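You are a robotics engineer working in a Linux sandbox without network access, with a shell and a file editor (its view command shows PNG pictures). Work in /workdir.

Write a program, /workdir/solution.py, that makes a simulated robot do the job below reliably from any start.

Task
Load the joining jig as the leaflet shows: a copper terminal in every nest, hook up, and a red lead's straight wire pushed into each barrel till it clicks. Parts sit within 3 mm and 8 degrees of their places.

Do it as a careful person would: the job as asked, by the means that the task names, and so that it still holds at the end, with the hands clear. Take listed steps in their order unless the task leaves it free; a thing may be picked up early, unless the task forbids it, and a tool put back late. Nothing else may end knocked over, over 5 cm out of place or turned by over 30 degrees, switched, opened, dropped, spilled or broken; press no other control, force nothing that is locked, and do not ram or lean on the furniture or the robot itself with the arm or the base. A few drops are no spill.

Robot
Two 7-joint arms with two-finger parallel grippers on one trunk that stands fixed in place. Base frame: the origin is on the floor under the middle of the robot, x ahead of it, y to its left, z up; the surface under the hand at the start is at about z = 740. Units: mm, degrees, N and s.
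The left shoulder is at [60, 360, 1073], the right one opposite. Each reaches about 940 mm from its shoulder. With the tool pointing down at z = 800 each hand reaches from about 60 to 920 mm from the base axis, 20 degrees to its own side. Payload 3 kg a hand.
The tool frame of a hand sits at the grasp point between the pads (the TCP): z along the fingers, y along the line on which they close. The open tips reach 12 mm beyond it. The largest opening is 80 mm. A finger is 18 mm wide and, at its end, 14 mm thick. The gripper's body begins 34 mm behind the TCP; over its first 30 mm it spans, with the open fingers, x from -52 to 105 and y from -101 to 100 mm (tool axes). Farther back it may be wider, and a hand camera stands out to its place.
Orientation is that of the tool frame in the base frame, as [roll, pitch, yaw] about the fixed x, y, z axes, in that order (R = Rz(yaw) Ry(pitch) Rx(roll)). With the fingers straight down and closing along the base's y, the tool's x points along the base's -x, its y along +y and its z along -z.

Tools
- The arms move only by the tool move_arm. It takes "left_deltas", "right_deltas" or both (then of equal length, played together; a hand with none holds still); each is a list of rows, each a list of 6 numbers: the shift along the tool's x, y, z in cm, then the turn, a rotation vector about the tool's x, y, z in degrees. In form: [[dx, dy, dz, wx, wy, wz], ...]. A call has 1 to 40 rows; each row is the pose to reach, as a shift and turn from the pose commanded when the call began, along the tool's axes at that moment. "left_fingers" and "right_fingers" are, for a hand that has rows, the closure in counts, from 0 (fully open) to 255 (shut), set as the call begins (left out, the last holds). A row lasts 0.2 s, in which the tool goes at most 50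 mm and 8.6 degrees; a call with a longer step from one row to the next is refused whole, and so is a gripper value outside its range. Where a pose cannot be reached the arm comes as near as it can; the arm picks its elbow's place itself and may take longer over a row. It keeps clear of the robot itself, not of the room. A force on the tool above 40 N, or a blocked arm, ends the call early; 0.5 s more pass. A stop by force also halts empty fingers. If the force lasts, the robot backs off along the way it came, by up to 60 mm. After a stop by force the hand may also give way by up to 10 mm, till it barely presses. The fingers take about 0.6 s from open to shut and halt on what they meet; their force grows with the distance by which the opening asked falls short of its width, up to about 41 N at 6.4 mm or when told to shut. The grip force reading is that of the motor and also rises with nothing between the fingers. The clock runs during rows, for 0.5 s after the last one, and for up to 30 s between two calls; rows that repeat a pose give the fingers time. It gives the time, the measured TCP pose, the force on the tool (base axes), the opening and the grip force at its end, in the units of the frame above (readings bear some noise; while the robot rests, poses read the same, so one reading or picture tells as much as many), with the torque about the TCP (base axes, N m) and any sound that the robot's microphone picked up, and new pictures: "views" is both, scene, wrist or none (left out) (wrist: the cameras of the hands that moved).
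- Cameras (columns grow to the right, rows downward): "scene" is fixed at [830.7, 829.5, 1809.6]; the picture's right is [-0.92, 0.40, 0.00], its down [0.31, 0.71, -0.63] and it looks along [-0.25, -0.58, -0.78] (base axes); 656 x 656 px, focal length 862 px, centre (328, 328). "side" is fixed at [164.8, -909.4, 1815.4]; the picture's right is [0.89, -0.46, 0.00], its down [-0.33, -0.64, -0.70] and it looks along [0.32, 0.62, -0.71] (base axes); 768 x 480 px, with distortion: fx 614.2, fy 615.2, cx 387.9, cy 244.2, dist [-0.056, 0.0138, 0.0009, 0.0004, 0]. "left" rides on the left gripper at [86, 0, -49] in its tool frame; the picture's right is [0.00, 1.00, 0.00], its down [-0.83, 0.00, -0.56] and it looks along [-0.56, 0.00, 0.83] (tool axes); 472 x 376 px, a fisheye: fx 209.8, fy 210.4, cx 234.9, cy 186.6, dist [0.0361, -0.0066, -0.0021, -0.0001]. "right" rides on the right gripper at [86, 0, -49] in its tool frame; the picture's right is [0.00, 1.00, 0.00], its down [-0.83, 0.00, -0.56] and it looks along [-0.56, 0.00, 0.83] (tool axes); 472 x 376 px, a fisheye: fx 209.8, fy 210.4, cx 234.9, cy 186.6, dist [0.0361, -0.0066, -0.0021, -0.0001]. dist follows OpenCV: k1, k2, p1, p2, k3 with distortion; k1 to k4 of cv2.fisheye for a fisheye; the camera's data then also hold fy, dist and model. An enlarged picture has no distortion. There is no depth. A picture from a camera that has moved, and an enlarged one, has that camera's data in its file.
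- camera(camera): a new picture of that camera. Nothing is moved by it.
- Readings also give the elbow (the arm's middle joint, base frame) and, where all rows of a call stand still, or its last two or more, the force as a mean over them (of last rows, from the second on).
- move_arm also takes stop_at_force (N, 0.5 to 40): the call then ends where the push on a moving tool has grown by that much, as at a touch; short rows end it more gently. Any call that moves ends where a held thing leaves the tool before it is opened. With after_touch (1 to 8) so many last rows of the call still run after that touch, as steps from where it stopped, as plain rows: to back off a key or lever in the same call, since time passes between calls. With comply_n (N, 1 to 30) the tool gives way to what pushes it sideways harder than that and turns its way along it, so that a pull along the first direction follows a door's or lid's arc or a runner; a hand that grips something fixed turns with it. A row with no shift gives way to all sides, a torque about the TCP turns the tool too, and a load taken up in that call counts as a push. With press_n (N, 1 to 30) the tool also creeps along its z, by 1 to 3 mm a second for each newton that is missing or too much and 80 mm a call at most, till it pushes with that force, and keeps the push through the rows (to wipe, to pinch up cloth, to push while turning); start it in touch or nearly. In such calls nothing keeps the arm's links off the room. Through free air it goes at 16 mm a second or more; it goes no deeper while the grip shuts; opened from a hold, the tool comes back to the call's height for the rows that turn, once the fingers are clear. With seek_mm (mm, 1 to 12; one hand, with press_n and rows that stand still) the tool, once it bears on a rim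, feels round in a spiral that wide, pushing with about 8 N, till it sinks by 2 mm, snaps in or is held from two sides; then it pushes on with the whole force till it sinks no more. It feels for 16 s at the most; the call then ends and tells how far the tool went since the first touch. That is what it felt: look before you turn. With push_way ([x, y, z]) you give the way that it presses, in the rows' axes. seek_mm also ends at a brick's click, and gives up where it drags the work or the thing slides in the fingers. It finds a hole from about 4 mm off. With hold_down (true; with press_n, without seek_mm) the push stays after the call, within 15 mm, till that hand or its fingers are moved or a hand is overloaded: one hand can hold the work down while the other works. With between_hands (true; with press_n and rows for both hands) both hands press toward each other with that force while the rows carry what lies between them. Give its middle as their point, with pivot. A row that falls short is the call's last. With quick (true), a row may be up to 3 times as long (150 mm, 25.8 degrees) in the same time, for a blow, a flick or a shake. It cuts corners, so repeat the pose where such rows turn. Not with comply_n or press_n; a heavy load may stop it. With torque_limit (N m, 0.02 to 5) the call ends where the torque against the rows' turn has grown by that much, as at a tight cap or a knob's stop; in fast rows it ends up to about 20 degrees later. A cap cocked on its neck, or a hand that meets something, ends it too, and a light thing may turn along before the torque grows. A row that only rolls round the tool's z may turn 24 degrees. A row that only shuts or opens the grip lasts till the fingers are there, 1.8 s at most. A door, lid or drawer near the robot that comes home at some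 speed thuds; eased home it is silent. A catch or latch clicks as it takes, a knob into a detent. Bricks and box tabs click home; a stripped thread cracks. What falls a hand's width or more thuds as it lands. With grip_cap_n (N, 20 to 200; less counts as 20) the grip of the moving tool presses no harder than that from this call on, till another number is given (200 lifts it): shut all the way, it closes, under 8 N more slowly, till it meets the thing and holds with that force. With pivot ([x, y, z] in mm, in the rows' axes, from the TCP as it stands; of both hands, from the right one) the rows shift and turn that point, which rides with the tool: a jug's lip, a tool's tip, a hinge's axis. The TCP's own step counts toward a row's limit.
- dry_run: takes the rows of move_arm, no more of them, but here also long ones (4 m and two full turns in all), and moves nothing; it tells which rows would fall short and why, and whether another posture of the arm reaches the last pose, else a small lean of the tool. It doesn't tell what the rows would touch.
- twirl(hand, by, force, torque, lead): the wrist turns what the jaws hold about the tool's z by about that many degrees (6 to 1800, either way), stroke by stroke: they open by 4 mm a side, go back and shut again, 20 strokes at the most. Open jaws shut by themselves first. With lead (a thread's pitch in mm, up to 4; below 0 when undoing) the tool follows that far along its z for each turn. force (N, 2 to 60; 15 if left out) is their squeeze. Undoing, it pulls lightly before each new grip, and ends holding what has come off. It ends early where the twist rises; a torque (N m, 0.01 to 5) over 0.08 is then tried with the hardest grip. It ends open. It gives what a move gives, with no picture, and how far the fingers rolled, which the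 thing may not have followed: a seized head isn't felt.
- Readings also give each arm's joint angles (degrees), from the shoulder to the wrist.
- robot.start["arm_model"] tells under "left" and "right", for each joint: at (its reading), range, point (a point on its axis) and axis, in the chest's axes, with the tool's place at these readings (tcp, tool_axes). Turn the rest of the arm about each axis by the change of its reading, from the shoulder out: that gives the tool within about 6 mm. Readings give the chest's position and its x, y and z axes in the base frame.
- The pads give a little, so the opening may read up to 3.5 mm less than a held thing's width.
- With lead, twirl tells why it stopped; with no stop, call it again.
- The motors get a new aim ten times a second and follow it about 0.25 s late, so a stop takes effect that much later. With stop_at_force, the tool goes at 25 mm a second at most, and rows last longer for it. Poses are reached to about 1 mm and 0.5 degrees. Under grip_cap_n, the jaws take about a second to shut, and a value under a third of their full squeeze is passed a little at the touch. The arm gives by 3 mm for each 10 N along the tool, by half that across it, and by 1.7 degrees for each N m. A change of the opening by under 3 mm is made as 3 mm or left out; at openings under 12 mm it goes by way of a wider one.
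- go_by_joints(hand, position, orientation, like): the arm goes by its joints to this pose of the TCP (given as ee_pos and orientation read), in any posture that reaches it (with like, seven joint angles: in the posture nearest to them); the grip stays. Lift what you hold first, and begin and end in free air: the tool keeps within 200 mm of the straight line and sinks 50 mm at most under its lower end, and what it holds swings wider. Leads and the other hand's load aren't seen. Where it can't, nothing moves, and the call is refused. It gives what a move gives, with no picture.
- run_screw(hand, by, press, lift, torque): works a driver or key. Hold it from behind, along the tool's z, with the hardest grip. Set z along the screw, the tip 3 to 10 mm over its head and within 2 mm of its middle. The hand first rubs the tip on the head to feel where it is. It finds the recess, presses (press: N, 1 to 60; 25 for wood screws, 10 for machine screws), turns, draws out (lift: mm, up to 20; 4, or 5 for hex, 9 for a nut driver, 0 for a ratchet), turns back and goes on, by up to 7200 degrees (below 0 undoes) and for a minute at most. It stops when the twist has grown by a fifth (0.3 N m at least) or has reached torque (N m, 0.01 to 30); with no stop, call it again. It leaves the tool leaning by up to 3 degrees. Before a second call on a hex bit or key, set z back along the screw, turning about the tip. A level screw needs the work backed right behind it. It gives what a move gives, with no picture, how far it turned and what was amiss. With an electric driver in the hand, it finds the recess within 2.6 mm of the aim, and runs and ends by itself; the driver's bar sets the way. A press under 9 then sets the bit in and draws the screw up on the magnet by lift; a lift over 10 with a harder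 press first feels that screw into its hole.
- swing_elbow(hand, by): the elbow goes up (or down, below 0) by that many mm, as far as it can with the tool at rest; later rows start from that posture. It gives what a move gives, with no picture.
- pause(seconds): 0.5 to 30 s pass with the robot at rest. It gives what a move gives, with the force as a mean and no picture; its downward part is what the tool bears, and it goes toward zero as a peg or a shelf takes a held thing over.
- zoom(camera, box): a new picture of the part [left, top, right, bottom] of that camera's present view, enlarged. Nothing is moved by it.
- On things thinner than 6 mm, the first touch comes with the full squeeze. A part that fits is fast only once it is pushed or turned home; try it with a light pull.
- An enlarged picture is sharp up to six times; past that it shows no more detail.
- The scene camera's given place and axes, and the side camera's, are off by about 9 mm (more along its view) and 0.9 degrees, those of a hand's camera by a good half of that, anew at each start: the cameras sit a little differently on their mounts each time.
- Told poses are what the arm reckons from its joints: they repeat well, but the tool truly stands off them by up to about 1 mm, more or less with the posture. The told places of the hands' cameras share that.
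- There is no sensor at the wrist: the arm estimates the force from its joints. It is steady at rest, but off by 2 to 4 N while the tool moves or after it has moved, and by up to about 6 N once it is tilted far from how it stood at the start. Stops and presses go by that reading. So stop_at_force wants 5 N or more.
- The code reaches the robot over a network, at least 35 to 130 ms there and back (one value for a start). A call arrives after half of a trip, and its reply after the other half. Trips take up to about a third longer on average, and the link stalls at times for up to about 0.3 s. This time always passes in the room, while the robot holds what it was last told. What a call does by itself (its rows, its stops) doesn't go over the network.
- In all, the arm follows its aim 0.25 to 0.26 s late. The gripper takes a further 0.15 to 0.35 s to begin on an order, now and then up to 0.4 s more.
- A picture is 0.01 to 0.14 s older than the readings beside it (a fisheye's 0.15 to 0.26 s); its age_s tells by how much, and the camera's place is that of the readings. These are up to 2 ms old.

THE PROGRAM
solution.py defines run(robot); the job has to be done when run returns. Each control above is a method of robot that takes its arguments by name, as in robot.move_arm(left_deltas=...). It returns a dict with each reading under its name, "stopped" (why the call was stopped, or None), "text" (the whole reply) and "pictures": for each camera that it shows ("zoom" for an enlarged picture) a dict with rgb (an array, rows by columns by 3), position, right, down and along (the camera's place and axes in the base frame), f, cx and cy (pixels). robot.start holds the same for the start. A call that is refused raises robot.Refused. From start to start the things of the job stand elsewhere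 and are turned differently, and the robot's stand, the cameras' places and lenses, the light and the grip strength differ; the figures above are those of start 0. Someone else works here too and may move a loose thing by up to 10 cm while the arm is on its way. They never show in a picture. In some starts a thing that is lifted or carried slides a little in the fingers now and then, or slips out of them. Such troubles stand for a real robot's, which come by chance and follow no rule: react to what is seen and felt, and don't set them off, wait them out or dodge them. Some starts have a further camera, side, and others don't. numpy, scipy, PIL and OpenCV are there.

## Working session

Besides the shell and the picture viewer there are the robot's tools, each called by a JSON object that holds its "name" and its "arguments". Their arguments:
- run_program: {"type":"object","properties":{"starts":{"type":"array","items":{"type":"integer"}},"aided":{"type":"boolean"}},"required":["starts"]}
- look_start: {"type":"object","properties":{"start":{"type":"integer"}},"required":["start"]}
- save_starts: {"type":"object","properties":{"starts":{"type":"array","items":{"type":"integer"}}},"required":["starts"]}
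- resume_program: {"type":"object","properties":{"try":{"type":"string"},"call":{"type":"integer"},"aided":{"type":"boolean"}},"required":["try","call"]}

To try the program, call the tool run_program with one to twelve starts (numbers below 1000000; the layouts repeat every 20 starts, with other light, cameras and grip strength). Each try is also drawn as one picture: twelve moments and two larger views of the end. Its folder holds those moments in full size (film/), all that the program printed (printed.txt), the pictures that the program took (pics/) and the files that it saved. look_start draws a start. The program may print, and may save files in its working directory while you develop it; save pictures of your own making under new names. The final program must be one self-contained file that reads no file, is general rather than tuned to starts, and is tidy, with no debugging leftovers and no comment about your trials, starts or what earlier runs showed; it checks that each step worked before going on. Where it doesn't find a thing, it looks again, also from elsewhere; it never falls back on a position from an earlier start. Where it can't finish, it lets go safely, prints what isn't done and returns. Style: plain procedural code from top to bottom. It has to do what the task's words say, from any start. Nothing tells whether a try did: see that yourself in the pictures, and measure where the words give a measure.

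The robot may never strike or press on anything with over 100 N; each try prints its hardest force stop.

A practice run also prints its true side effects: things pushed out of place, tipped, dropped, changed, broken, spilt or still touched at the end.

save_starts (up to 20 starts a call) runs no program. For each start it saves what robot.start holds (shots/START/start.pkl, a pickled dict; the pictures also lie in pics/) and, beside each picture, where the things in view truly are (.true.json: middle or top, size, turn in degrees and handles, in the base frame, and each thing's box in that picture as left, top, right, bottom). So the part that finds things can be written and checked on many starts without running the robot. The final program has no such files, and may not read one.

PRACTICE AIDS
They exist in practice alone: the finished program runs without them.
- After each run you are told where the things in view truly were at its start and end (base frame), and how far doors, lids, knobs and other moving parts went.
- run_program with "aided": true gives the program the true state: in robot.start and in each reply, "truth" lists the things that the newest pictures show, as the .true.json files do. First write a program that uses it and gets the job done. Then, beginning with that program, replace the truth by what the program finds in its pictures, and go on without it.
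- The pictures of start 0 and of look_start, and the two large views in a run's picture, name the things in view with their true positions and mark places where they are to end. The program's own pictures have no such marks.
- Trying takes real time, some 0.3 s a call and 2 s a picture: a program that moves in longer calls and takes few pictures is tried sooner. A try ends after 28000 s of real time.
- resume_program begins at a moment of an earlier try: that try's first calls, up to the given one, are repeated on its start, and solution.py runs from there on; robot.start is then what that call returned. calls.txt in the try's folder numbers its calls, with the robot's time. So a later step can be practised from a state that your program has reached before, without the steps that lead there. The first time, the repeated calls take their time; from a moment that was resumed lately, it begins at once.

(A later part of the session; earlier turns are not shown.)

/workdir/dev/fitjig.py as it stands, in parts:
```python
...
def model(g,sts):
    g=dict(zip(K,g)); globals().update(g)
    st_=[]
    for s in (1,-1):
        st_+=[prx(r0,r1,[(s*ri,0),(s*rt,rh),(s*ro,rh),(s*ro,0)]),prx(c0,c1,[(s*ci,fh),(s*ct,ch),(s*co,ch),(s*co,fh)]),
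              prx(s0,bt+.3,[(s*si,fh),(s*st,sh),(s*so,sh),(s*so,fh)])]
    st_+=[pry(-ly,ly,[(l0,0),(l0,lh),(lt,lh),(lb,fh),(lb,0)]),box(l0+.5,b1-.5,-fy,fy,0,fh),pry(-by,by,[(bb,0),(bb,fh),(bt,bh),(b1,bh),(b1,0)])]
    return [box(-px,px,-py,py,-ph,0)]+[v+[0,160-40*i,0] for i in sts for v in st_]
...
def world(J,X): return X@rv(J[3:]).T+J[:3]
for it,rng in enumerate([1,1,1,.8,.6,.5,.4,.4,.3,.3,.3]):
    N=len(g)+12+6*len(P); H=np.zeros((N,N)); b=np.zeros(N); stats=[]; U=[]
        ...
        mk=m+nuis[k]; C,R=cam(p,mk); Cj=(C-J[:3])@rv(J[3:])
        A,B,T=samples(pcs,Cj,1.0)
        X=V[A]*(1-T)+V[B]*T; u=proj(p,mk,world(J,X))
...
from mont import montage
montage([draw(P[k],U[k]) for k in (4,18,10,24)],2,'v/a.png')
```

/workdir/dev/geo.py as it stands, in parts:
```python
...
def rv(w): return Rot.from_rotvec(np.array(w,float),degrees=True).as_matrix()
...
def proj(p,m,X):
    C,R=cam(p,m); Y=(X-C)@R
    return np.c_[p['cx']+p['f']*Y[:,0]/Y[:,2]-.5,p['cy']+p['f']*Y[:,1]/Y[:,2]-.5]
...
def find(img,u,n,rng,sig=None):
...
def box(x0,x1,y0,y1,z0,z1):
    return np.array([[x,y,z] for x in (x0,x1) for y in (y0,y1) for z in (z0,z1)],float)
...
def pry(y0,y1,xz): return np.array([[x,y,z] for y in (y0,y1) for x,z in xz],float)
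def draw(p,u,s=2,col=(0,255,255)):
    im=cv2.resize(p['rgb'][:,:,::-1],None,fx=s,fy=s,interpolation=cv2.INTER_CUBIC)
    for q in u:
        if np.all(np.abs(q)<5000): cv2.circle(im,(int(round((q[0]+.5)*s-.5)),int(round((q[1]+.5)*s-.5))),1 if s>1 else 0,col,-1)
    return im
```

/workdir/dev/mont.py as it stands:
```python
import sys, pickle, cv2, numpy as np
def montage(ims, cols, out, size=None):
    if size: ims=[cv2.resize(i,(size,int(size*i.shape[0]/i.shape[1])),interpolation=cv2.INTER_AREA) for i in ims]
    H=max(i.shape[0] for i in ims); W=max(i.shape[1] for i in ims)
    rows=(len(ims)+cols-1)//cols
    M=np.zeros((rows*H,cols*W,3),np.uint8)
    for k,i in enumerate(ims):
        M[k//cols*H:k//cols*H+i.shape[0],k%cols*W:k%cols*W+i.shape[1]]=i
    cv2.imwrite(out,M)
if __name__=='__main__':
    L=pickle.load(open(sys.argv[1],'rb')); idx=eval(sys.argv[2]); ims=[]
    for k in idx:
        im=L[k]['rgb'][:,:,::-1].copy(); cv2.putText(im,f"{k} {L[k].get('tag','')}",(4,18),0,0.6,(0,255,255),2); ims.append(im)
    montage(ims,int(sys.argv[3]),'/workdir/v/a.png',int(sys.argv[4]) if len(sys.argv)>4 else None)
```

View /workdir/v/a.png

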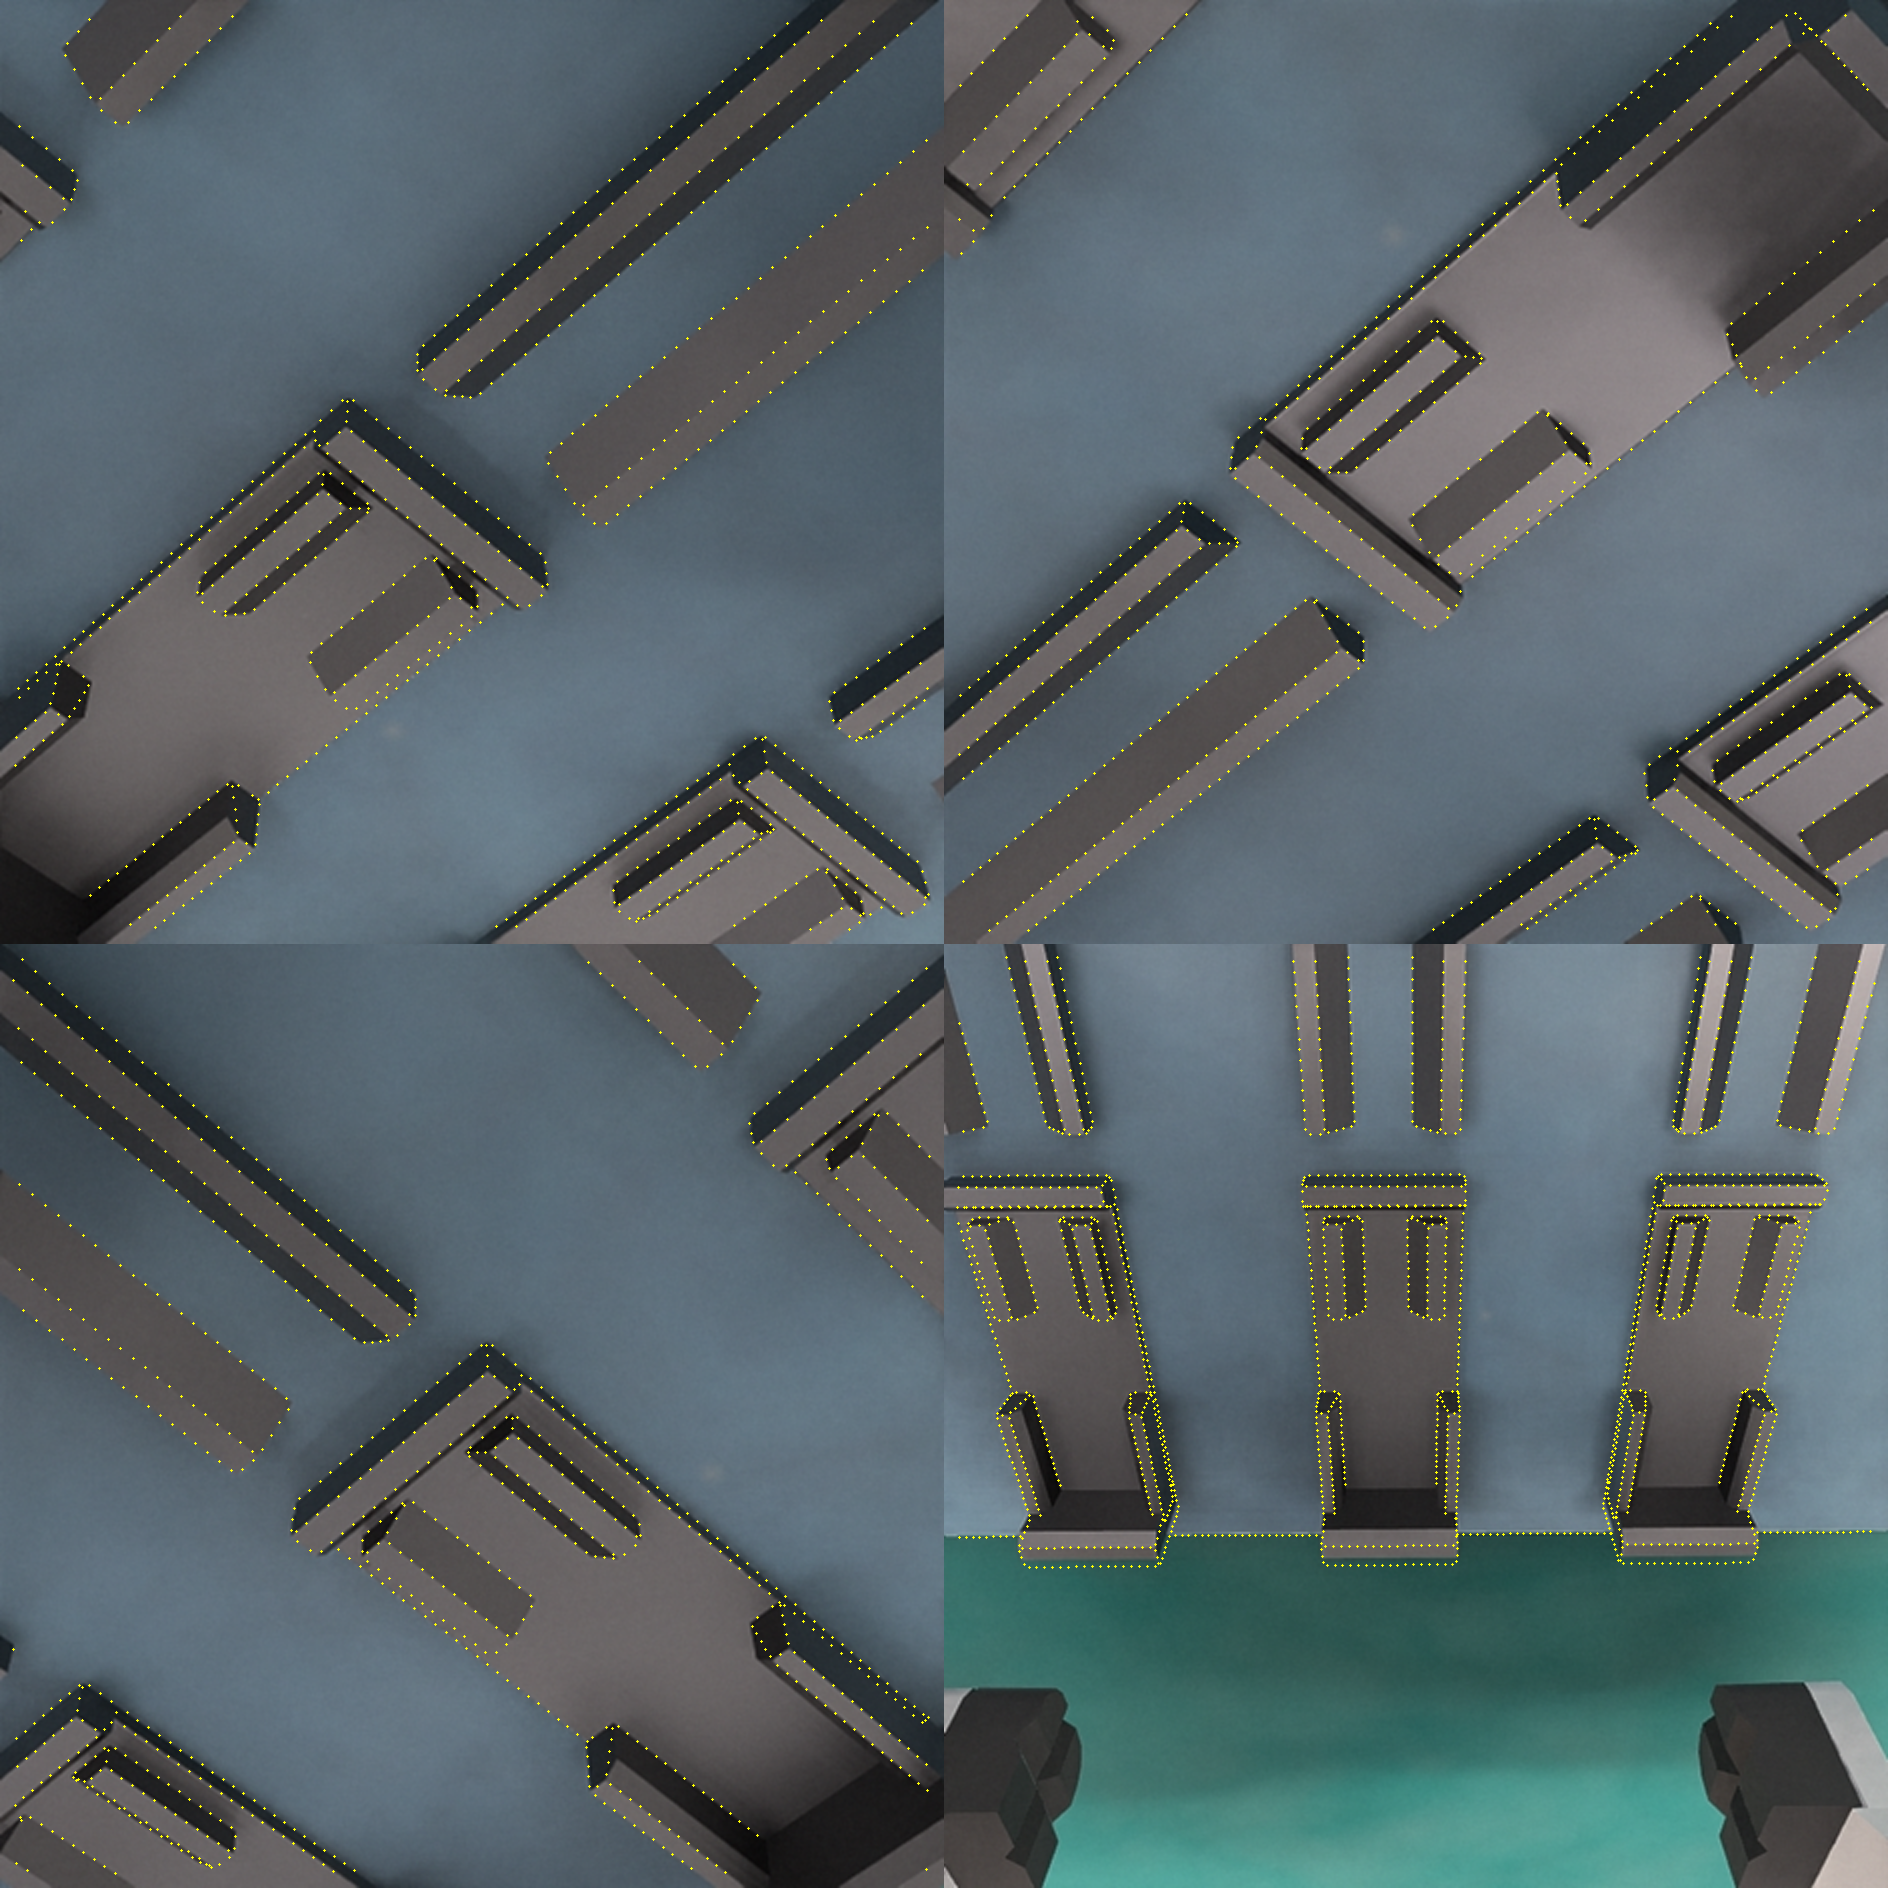

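```bash
cd /workdir && sed -i 's/^G=dict.*$/G=dict(px=56.6,py=201.4,ph=10,r0=-51.07,r1=-4.05,ri=3.19,rt=6.17,ro=8.24,rh=3,l0=1.5,lt=3.73,lb=4.61,ly=9,lh=3.68,fh=1.47,fy=8.96,c0=5.9,c1=17.97,ci=2.6,ct=4.88,co=6.93,ch=3.82,/; s/^ s0=30.*$/ s0=29.92,si=6.41,st=7.57,so=9.06,sh=6.52,bb=46.0,bt=47.2,b1=51.5,by=9,bh=10)/; s/m=np.array(\[2.26.*$/m=np.array([2.49,-2.69,-8.4,.36,.44,.25]); J=np.array([578.24,-19.94,749.71,0,0,.05])/; s/samples(pcs,Cj,1.0)/samples(pcs,Cj,1.0,4)/; s/\[1,1,1,.8,.6,.5,.4,.4,.3,.3,.3\]/[.8,.8,.8,.8,.6,.5,.4,.4,.3,.3,.3]/; s/for k in (4,18,10,24)/for k in (18,24)/' dev/fitjig.py && python3 dev/fitjig.py | grep -v '^ \[' | tail -6
```

```text
10 0.17 [ 2.48 -2.69 -8.39  0.36  0.44  0.24] [ 5.7825e+02 -1.9940e+01  7.4971e+02 -1.0000e-02  2.0000e-02  5.0000e-02]
{'px': 56.61, 'py': 201.42, 'ph': 9.38, 'r0': -51.07, 'r1': -4.04, 'ri': 3.19, 'rt': 6.17, 'ro': 8.24, 'rh': 3.01, 'l0': 1.5, 'lt': 3.74, 'lb': 4.59, 'ly': 9.02, 'lh': 3.68, 'fh': 1.47, 'fy': 8.96, 'c0': 5.9, 'c1': 17.97, 'ci': 2.6, 'ct': 4.88, 'co': 6.93, 'ch': 3.83, 's0': 29.93, 'si': 6.41, 'st': 7.57, 'so': 9.06, 'sh': 6.53, 'bb': 46.48, 'bt': 46.15, 'b1': 51.19, 'by': 8.86, 'bh': 10.23}
[0.15 0.17 0.14 0.18 0.13 0.17 0.14 0.18 0.15 0.18 0.13 0.22 0.16 0.21
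 0.16 0.29 0.17 0.22 0.13 0.25 0.15 0.15 0.26 0.18 0.13 0.17 0.15 0.13
 0.13]
[[-0.23 -0.09 -0.05  0.   -0.01  0.  ]
```

View /workdir/v/a.png

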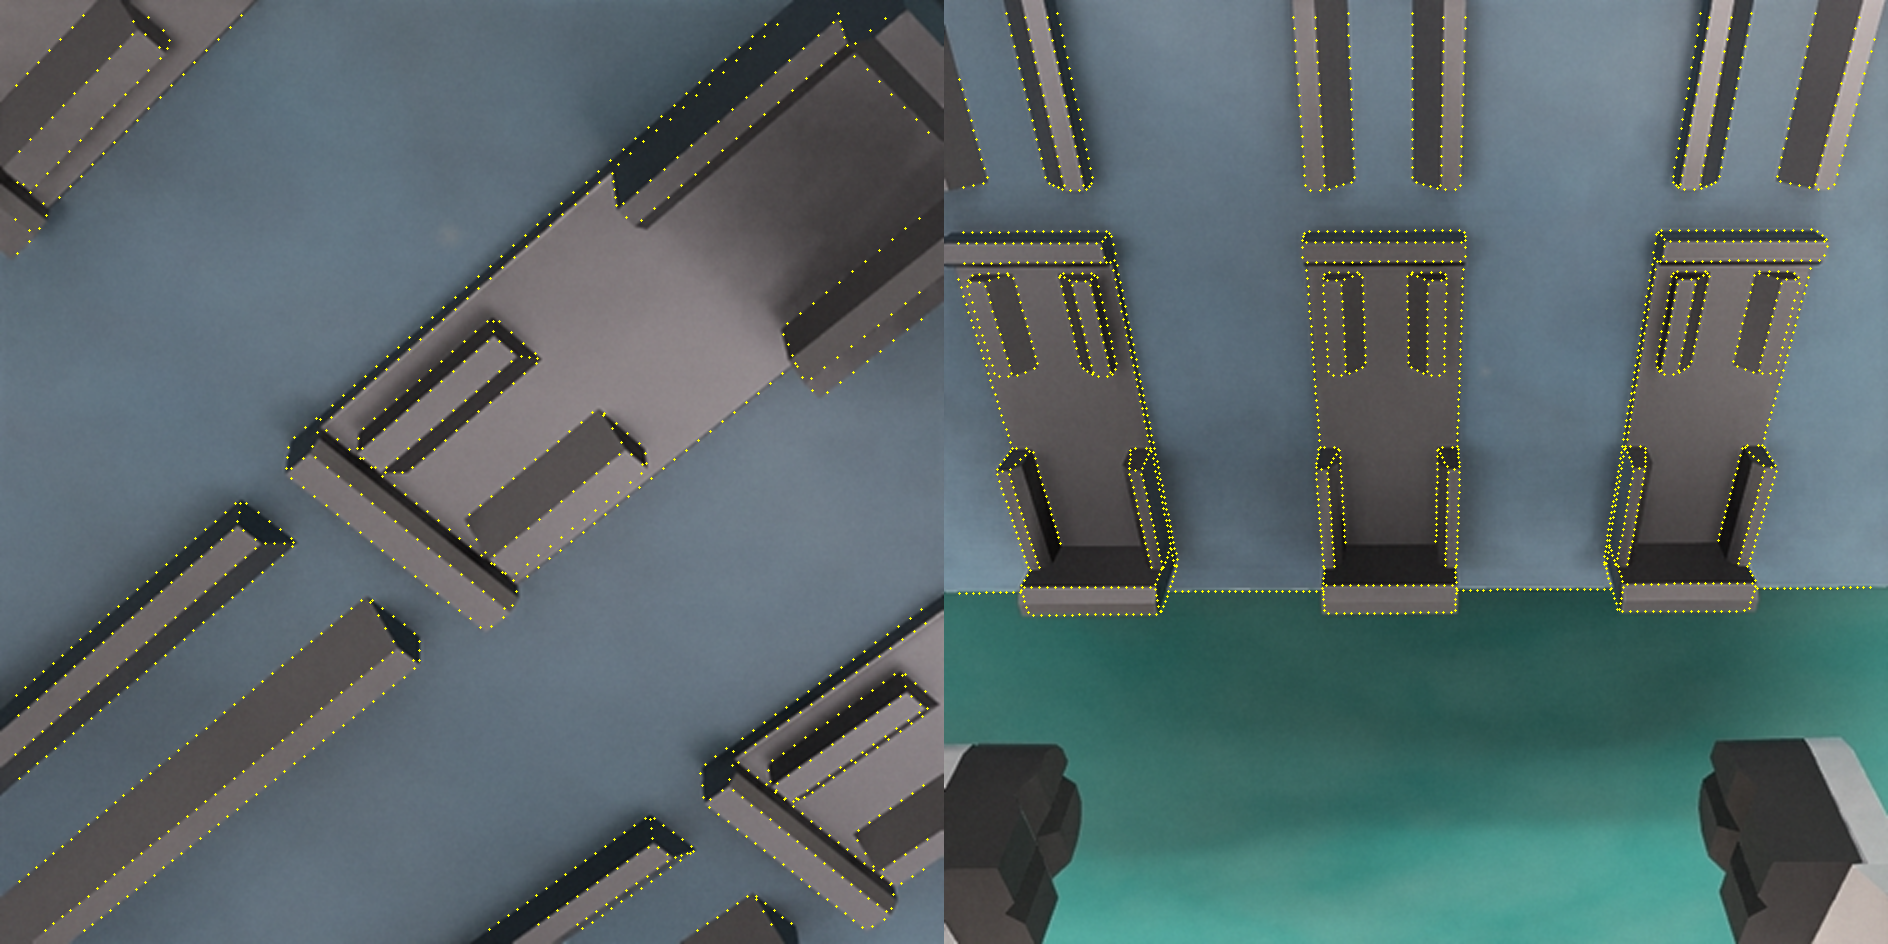

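```bash
cd /workdir && sed -i 's/bb=46.0,bt=47.2,b1=51.5,by=9,bh=10)/bb=46.0,bt=47.7,b1=51.1,by=9,bh=11.3,bk=10,sk=1.6)/; s/\[(bb,0),(bb,fh),(bt,bh)/[(bb,0),(bb,bk),(bt,bh)/' dev/fitjig.py && python3 dev/fitjig.py | grep -v '^ \[' | tail -5 | head -1
cat > dev/fitpart.py <<'EOF'
import sys; sys.path.insert(0,'dev')
from geo import *
from mont import montage
L=pickle.load(open('runs/005_start0/log.pkl','rb'))
def ring(x,r,zc=0,n=24):
    a=(np.arange(n)+.5)*2*np.pi/n
    return np.c_[np.full(n,x),r*np.cos(a),zc+r*np.sin(a)]
if sys.argv[1]=='t':
    P=L[22:30]
    G=dict(br=4.8,bz=4.8,bl=14,w=6,x1=21.5,th=1.5,hx=34,hr=7,tx=29.5,wr=4.6,ch=.4)
    def model(g,_=None):
        globals().update(dict(zip(K,g)))
        out=[np.vstack([ring(0,br-ch,bz),ring(ch,br,bz),ring(bl,br,bz)]),np.vstack([ring(bl,wr,bz,8),box(x1,x1,-w,w,0,th)[:4]]),box(x1,hx,-w,w,0,th),box(tx,hx,-w,w,2*hr-th,2*hr)]
        a=np.linspace(-np.pi/2,np.pi/2,9)
        for i in range(8): out.append(pry(-w,w,[(hx+r*np.cos(b),hr+r*np.sin(b)) for r in (hr,hr-th) for b in a[i:i+2]]))
        return [v-[20.5,0,0] for v in out]
    m=np.array([2.48,-2.69,-8.39,.36,.44,.24]); J=np.array([649,262,739.8,0,0,29.]); pm=1e2
    feat=lambda rgb:(rgb[...,:1]-rgb[...,1:2])/(rgb.sum(2,keepdims=True)+30)*600*np.array([1,0,0],'f4')
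else:
    P=L[30:38]
    G=dict(sl=34,re=5.2,xa=1.5,ra=6.15,xb=4,rb=6.3,xc=9,rc=6.0,wr=2,wl=17,cl=2,cr=1,k0=3,kr=3,ka=75,kl=7)
    def model(g,_=None):
        globals().update(dict(zip(K,g))); h=sl/2
        out=[np.vstack([ring(s*h,re),ring(s*(h-xa),ra),ring(s*(h-xb),rb),ring(s*(h-xc),rc)]) for s in (1,-1)]
        out+=[np.vstack([ring(h-xc,rc),ring(xc-h,rc)]),np.vstack([ring(h-1,wr),ring(h+wl-cl,wr),ring(h+wl,cr)])]
        def kring(a,l=0):
            c=np.array([-h-k0-kr*np.sin(a)-l*np.cos(a),-kr*(1-np.cos(a))-l*np.sin(a),0]); return ring(0,wr)@rv([0,0,np.degrees(a)]).T+c
        A=np.radians(ka); rs=[ring(-h+1,wr)]+[kring(A*i/3) for i in range(4)]+[kring(A,kl)]
        return out+[np.vstack(rs[i:i+2]) for i in range(5)]
    m=np.zeros(6); J=np.array([516,-334,746.2,0,0,-17.]); pm=1e-2
    feat=lambda rgb:(rgb[...,:1]-rgb[...,1:2])/(rgb.sum(2,keepdims=True)+30)*600*np.array([1,0,0],'f4')
K=list(G); g=np.array(list(G.values()),float)
def world(J,X): return X@(rv([0,0,J[5]])@rv([J[3],J[4],0])).T+J[:3]
imgs=[cv2.GaussianBlur(feat(p['rgb'].astype('f4')).astype('f4'),(0,0),0.7) for p in P]
raw=[cv2.GaussianBlur(p['rgb'].astype('f4'),(0,0),0.7) for p in P]
if sys.argv[1]=='l':
    from scipy.optimize import least_squares
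    cs=[]
    for im in imgs:
        n,lab,st,c=cv2.connectedComponentsWithStats((im[...,0]>80).astype('u1')); cs.append(c[1+st[1:,4].argmax()])
    r=least_squares(lambda x:np.r_[np.concatenate([proj(p,x[:6],x[None,6:])[0]-c for p,c in zip(P,cs)]),x[:3]*.1,x[3:6]*2,(x[8]-746)*3],np.r_[m,J[:3]])
    print(r.x.round(1),r.fun.round(1)); m=r.x[:6]; J[:3]=r.x[6:]
def sil(pcs,p,mk,J,step=3):
    V=np.vstack(pcs); u=proj(p,mk,world(J,V)); off=0; hs=[]; A=[];B=[];T=[]
    for v in pcs:
        h=ConvexHull(u[off:off+len(v)]); hs.append(h.equations); k=h.vertices+off
        for i,j in zip(k,np.roll(k,-1)):
            n=int(np.linalg.norm(u[i]-u[j])/step+.5); A+=[i]*n;B+=[j]*n;T+=list((np.arange(n)+.5)/max(n,1))
        off+=len(v)
    A=np.array(A);B=np.array(B);T=np.array(T)[:,None]; t=u[B]-u[A]; t/=np.linalg.norm(t,axis=1)[:,None]; n=np.c_[t[:,1],-t[:,0]]
    q=u[A]*(1-T)+u[B]*T+n*1.5; ok=np.ones(len(q),bool)
    for e in hs: ok&=(q@e[:,:2].T+e[:,2]).max(1)>0
    return A[ok],B[ok],T[ok],n[ok]
nuis=np.zeros((len(P),6))
for it,rng in enumerate([2,2,1.5,1.5,1,1,1,.8,.6,.5,.4,.4,.3,.3,.3,.3]):
    N=len(g)+12+6*len(P); H=np.zeros((N,N)); b=np.zeros(N); stats=[]; U=[]
    pcs=model(g); V=np.vstack(pcs); dV=[(np.vstack(model(g+1e-3*e))-V)/1e-3 for e in np.eye(len(g))]
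    for k,p in enumerate(P):
        mk=m+nuis[k]; A,B,T,n=sil(pcs,p,mk,J); X=V[A]*(1-T)+V[B]*T; u=proj(p,mk,world(J,X)); sc=p['f']/135
        off,s=find((imgs if it<8 else raw)[k],u,n,max(2,rng*sc*1.5)); w=np.clip((s-5)/15,0,1)/(1+(off/(max(.7,rng*sc*.7)))**2)**2
        Jm=np.zeros((len(u),N))
        for i,d in enumerate(dV): Jm[:,i]=((proj(p,mk,world(J,X+1e-3*(d[A]*(1-T)+d[B]*T)))-u)*n).sum(1)/1e-3
        for i,e in enumerate(np.eye(6)*1e-3):
            Jm[:,len(g)+i]=Jm[:,len(g)+12+6*k+i]=((proj(p,mk+e,world(J,X))-u)*n).sum(1)/1e-3
            Jm[:,len(g)+6+i]=((proj(p,mk,world(J+e,X))-u)*n).sum(1)/1e-3
        H+=Jm.T@(Jm*w[:,None]); b+=Jm.T@(w*off); stats.append(np.median(np.abs(off[s>12]))); U.append(u)
    pr=np.r_[np.full(len(g),1.),np.full(6,1e6 if pm>1 else 1),np.full(6,1e-2),np.tile([1/.2**2]*3+[1/.02**2]*3,len(P))]
    if it<2: pr[:len(g)]=1e4
    b[len(g)+12:]-=pr[len(g)+12:]*nuis.ravel()
    d=np.linalg.solve(H+np.diag(pr),b); g+=d[:len(g)]; m+=d[len(g):len(g)+6]; J+=d[len(g)+6:len(g)+12]; nuis+=d[len(g)+12:].reshape(-1,6)
    if it in (7,15): print(it,np.mean(stats).round(2),m.round(2),J.round(2)); print({k:round(float(v),2) for k,v in zip(K,g)})
print(np.round(stats,2)); print(nuis[:,:3].round(2).tolist())
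montage([draw(P[k],U[k],1) for k in (1,3,6,7)],4,f'v/{sys.argv[1]}.png')
EOF
python3 -c "import numpy as np; np.set_printoptions(suppress=True)"; python3 dev/fitpart.py t; python3 dev/fitpart.py l; python3 -c "
import cv2,numpy as np
cv2.imwrite('v/a.png',np.vstack([cv2.imread('v/t.png'),cv2.imread('v/l.png')]))"
```

```text
{'px': 56.62, 'py': 201.43, 'ph': 9.5, 'r0': -51.08, 'r1': -4.05, 'ri': 3.19, 'rt': 6.17, 'ro': 8.24, 'rh': 3.01, 'l0': 1.5, 'lt': 3.74, 'lb': 4.59, 'ly': 9.02, 'lh': 3.68, 'fh': 1.47, 'fy': 8.96, 'c0': 5.9, 'c1': 17.97, 'ci': 2.6, 'ct': 4.88, 'co': 6.93, 'ch': 3.83, 's0': 29.93, 'si': 6.41, 'st': 7.57, 'so': 9.06, 'sh': 6.53, 'bb': 46.28, 'bt': 47.8, 'b1': 49.98, 'by': 9.01, 'bh': 11.6, 'bk': 10.0, 'sk': 1.6}
7 0.72 [ 2.48 -2.69 -8.39  0.36  0.44  0.24] [ 6.4956e+02  2.6228e+02  7.3980e+02  1.0000e-01 -7.2000e-01  2.8910e+01]
{'br': 4.64, 'bz': 5.14, 'bl': 13.65, 'w': 6.07, 'x1': 21.16, 'th': 1.27, 'hx': 33.81, 'hr': 6.78, 'tx': 28.83, 'wr': 4.65, 'ch': -0.08}
15 0.32 [ 2.48 -2.69 -8.39  0.36  0.44  0.24] [ 6.4966e+02  2.6241e+02  7.3977e+02  9.0000e-02 -3.0000e-02  2.8660e+01]
{'br': 4.95, 'bz': 4.93, 'bl': 13.44, 'w': 6.0, 'x1': 20.67, 'th': 1.5, 'hx': 33.5, 'hr': 6.93, 'tx': 28.63, 'wr': 5.01, 'ch': -0.03}
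[0.22 0.27 0.34 0.38 0.25 0.26 0.44 0.41]
[[-0.31, -0.26, 0.69], [-0.36, 0.0, 0.71], [0.44, -0.12, -1.31], [0.22, 0.01, 0.5], [-0.06, -0.01, -0.06], [0.19, 0.34, -0.7], [-0.02, -0.54, -0.24], [0.3, 0.25, 0.45]]
[ 1.400e+00 -3.900e+00 -3.400e+00  3.000e-01 -1.000e-01 -1.000e-01
  5.141e+02 -3.312e+02  7.462e+02] [ 0.5 -0.2 -0.1 -0.7  0.5  2.2 -1.4 -1.5  0.6  0.5  0.5  1.4 -0.7 -1.9
 -0.1  0.2  0.1 -0.4 -0.3  0.6 -0.2 -0.2  0.5]
7 0.47 [ 0.9  -3.87 -5.53  0.3   0.1   0.91] [ 5.1414e+02 -3.3129e+02  7.4690e+02 -5.7000e-01 -3.1000e-01 -1.7230e+01]
{'sl': 32.46, 're': 5.4, 'xa': 1.92, 'ra': 6.34, 'xb': 3.16, 'rb': 6.46, 'xc': 9.29, 'rc': 6.12, 'wr': 1.94, 'wl': 17.13, 'cl': 1.24, 'cr': 1.07, 'k0': 3.95, 'kr': 2.86, 'ka': 78.18, 'kl': 7.67}
15 0.26 [ 0.24 -3.66 -5.3   0.37  0.34  0.57] [ 5.1420e+02 -3.3141e+02  7.4680e+02 -4.4000e-01 -3.8000e-01 -1.6920e+01]
{'sl': 32.28, 're': 5.43, 'xa': 1.91, 'ra': 6.4, 'xb': 4.56, 'rb': 6.43, 'xc': 9.3, 'rc': 6.13, 'wr': 1.93, 'wl': 17.23, 'cl': 1.23, 'cr': 0.64, 'k0': 4.02, 'kr': 2.85, 'ka': 78.29, 'kl': 7.64}
[0.17 0.21 0.2  0.21 0.39 0.27 0.35 0.28]
[[0.06, -0.13, -0.05], [-0.03, 0.09, -0.0], [0.04, 0.04, 0.1], [-0.11, -0.2, -0.01], [0.11, 0.24, 0.04], [0.11, -0.06, 0.03], [-0.16, 0.02, -0.05], [-0.02, -0.0, -0.06]]
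```

View /workdir/v/a.png

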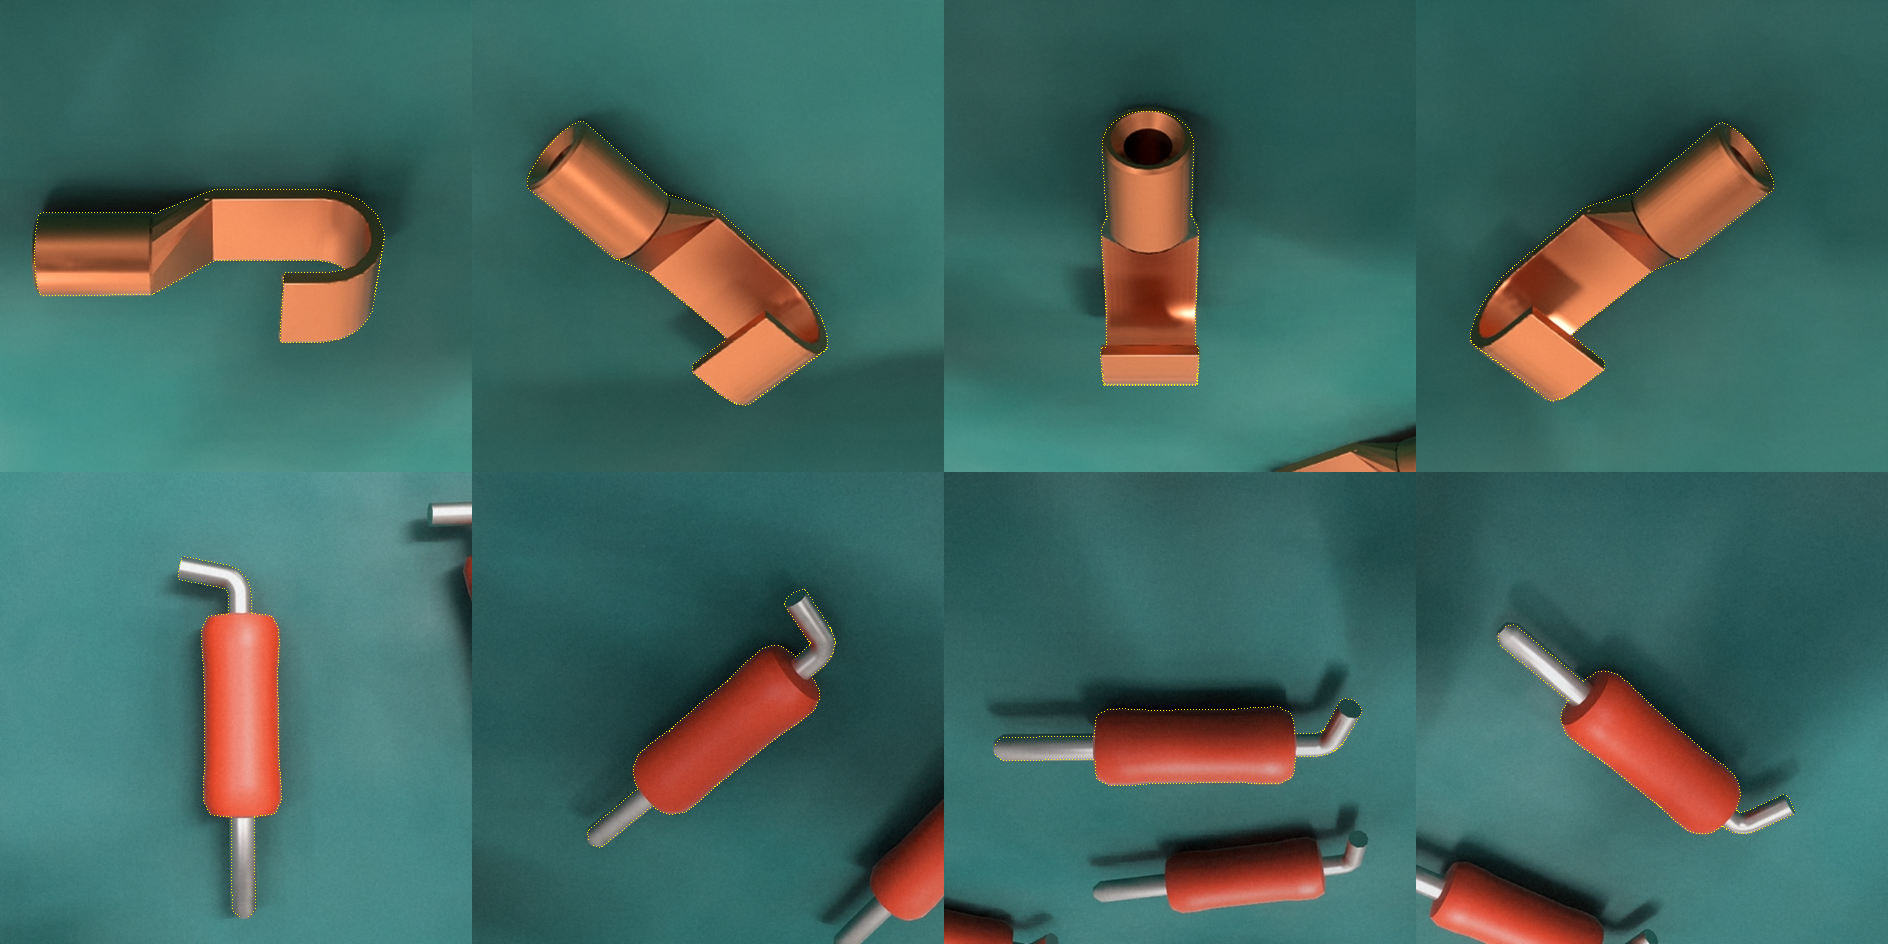

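```bash
cd /workdir && cat > dev/lay.py <<'EOF'
import json,pickle,glob,numpy as np,cv2,sys
sys.path.insert(0,'dev')
from mont import montage
def project(p,X):
    Y=(X-p['position'])@np.array([p['right'],p['down'],p['along']]).T
    if p.get('model')=='fisheye':
        r=np.hypot(Y[...,0],Y[...,1]); t=np.arctan2(r,Y[...,2]); k=p['dist']; d=t*(1+k[0]*t**2+k[1]*t**4+k[2]*t**6+k[3]*t**8)/np.maximum(r,1e-9); d[t>1.1]=1e3
    else: d=1/Y[...,2]
    return (p['cx']+p['f']*Y[...,0]*d-.5).astype('f4'),(p['cy']+p.get('fy',p['f'])*Y[...,1]*d-.5).astype('f4')
ims=[]
for i in range(20):
    s=pickle.load(open(f'shots/{i}/start.pkl','rb'))
    X,Y=np.meshgrid(np.arange(1200,300,-3.),np.arange(600,-600,-3.),indexing='ij'); G=np.stack([X,Y,X*0+745],-1)
    T={}
    for c in ('left','right','scene'):
        p=s['pictures'][c]; T[c]=cv2.remap(p['rgb'][:,:,::-1],*project(p,G),cv2.INTER_LINEAR)
    im=T['scene'].copy()
    th={}
    for f in glob.glob(f'shots/{i}/pics/*.true.json'):
        for t in json.load(open(f))['things']: th[(t['name'],tuple(t['centre']))]=t
    out=[]
    for t in th.values():
        c=np.array(t['centre']); sh=np.array([60,360 if 'term' in t['name'] else -360]); a=np.radians(t['yaw']+90)
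        g=c[:2]+(13 if 'term' in t['name'] else 0)*np.array([np.cos(a),np.sin(a)]); d=g-sh
        if np.linalg.norm(d)>775: out.append((t['name'][:5],t['centre'][:2],int(np.linalg.norm(d)),int(t['yaw']+90-np.degrees(np.arctan2(d[1],d[0])))))
    print(i,out)
    for sy in (360,-360): cv2.circle(im,(int((600-sy)/3),int((1200-60)/3)),int(785/3),(0,255,255),1)
    cv2.putText(im,str(i),(4,18),0,0.6,(0,255,255),2); ims.append(im)
montage(ims,5,'v/a.png')
EOF
python3 dev/lay.py
```

```text
0 []
1 [('large', [831.0, 207.0], 798, 6), ('large', [902.0, 169.0], 869, 64), ('thick', [841.0, -180.0], 801, -22)]
2 []
3 [('thick', [830.0, -161.0], 795, -30), ('thick', [830.0, -236.0], 779, -3)]
4 [('large', [733.0, -5.0], 778, -8)]
5 []
6 [('thick', [814.0, -176.0], 776, -29), ('thick', [857.0, -230.0], 807, 6)]
7 [('large', [829.0, 312.0], 782, -20)]
8 []
9 []
10 [('large', [781.0, 70.0], 789, 13), ('large', [817.0, 130.0], 803, -15), ('large', [898.0, 188.0], 865, 41), ('large', [854.0, 280.0], 806, -46)]
11 [('large', [892.0, 295.0], 847, 0), ('large', [904.0, 352.0], 851, -54)]
12 [('large', [820.0, 238.0], 782, -8)]
13 []
14 []
15 []
16 [('large', [824.0, 146.0], 805, 15), ('large', [823.0, 286.0], 775, 47)]
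17 []
18 [('large', [797.0, 92.0], 795, 27), ('large', [857.0, 194.0], 825, 27), ('large', [877.0, 117.0], 864, 26)]
19 [('large', [820.0, 246.0], 780, 22), ('large', [822.0, 295.0], 777, -15), ('thick', [866.0, -314.0], 807, 22)]
```

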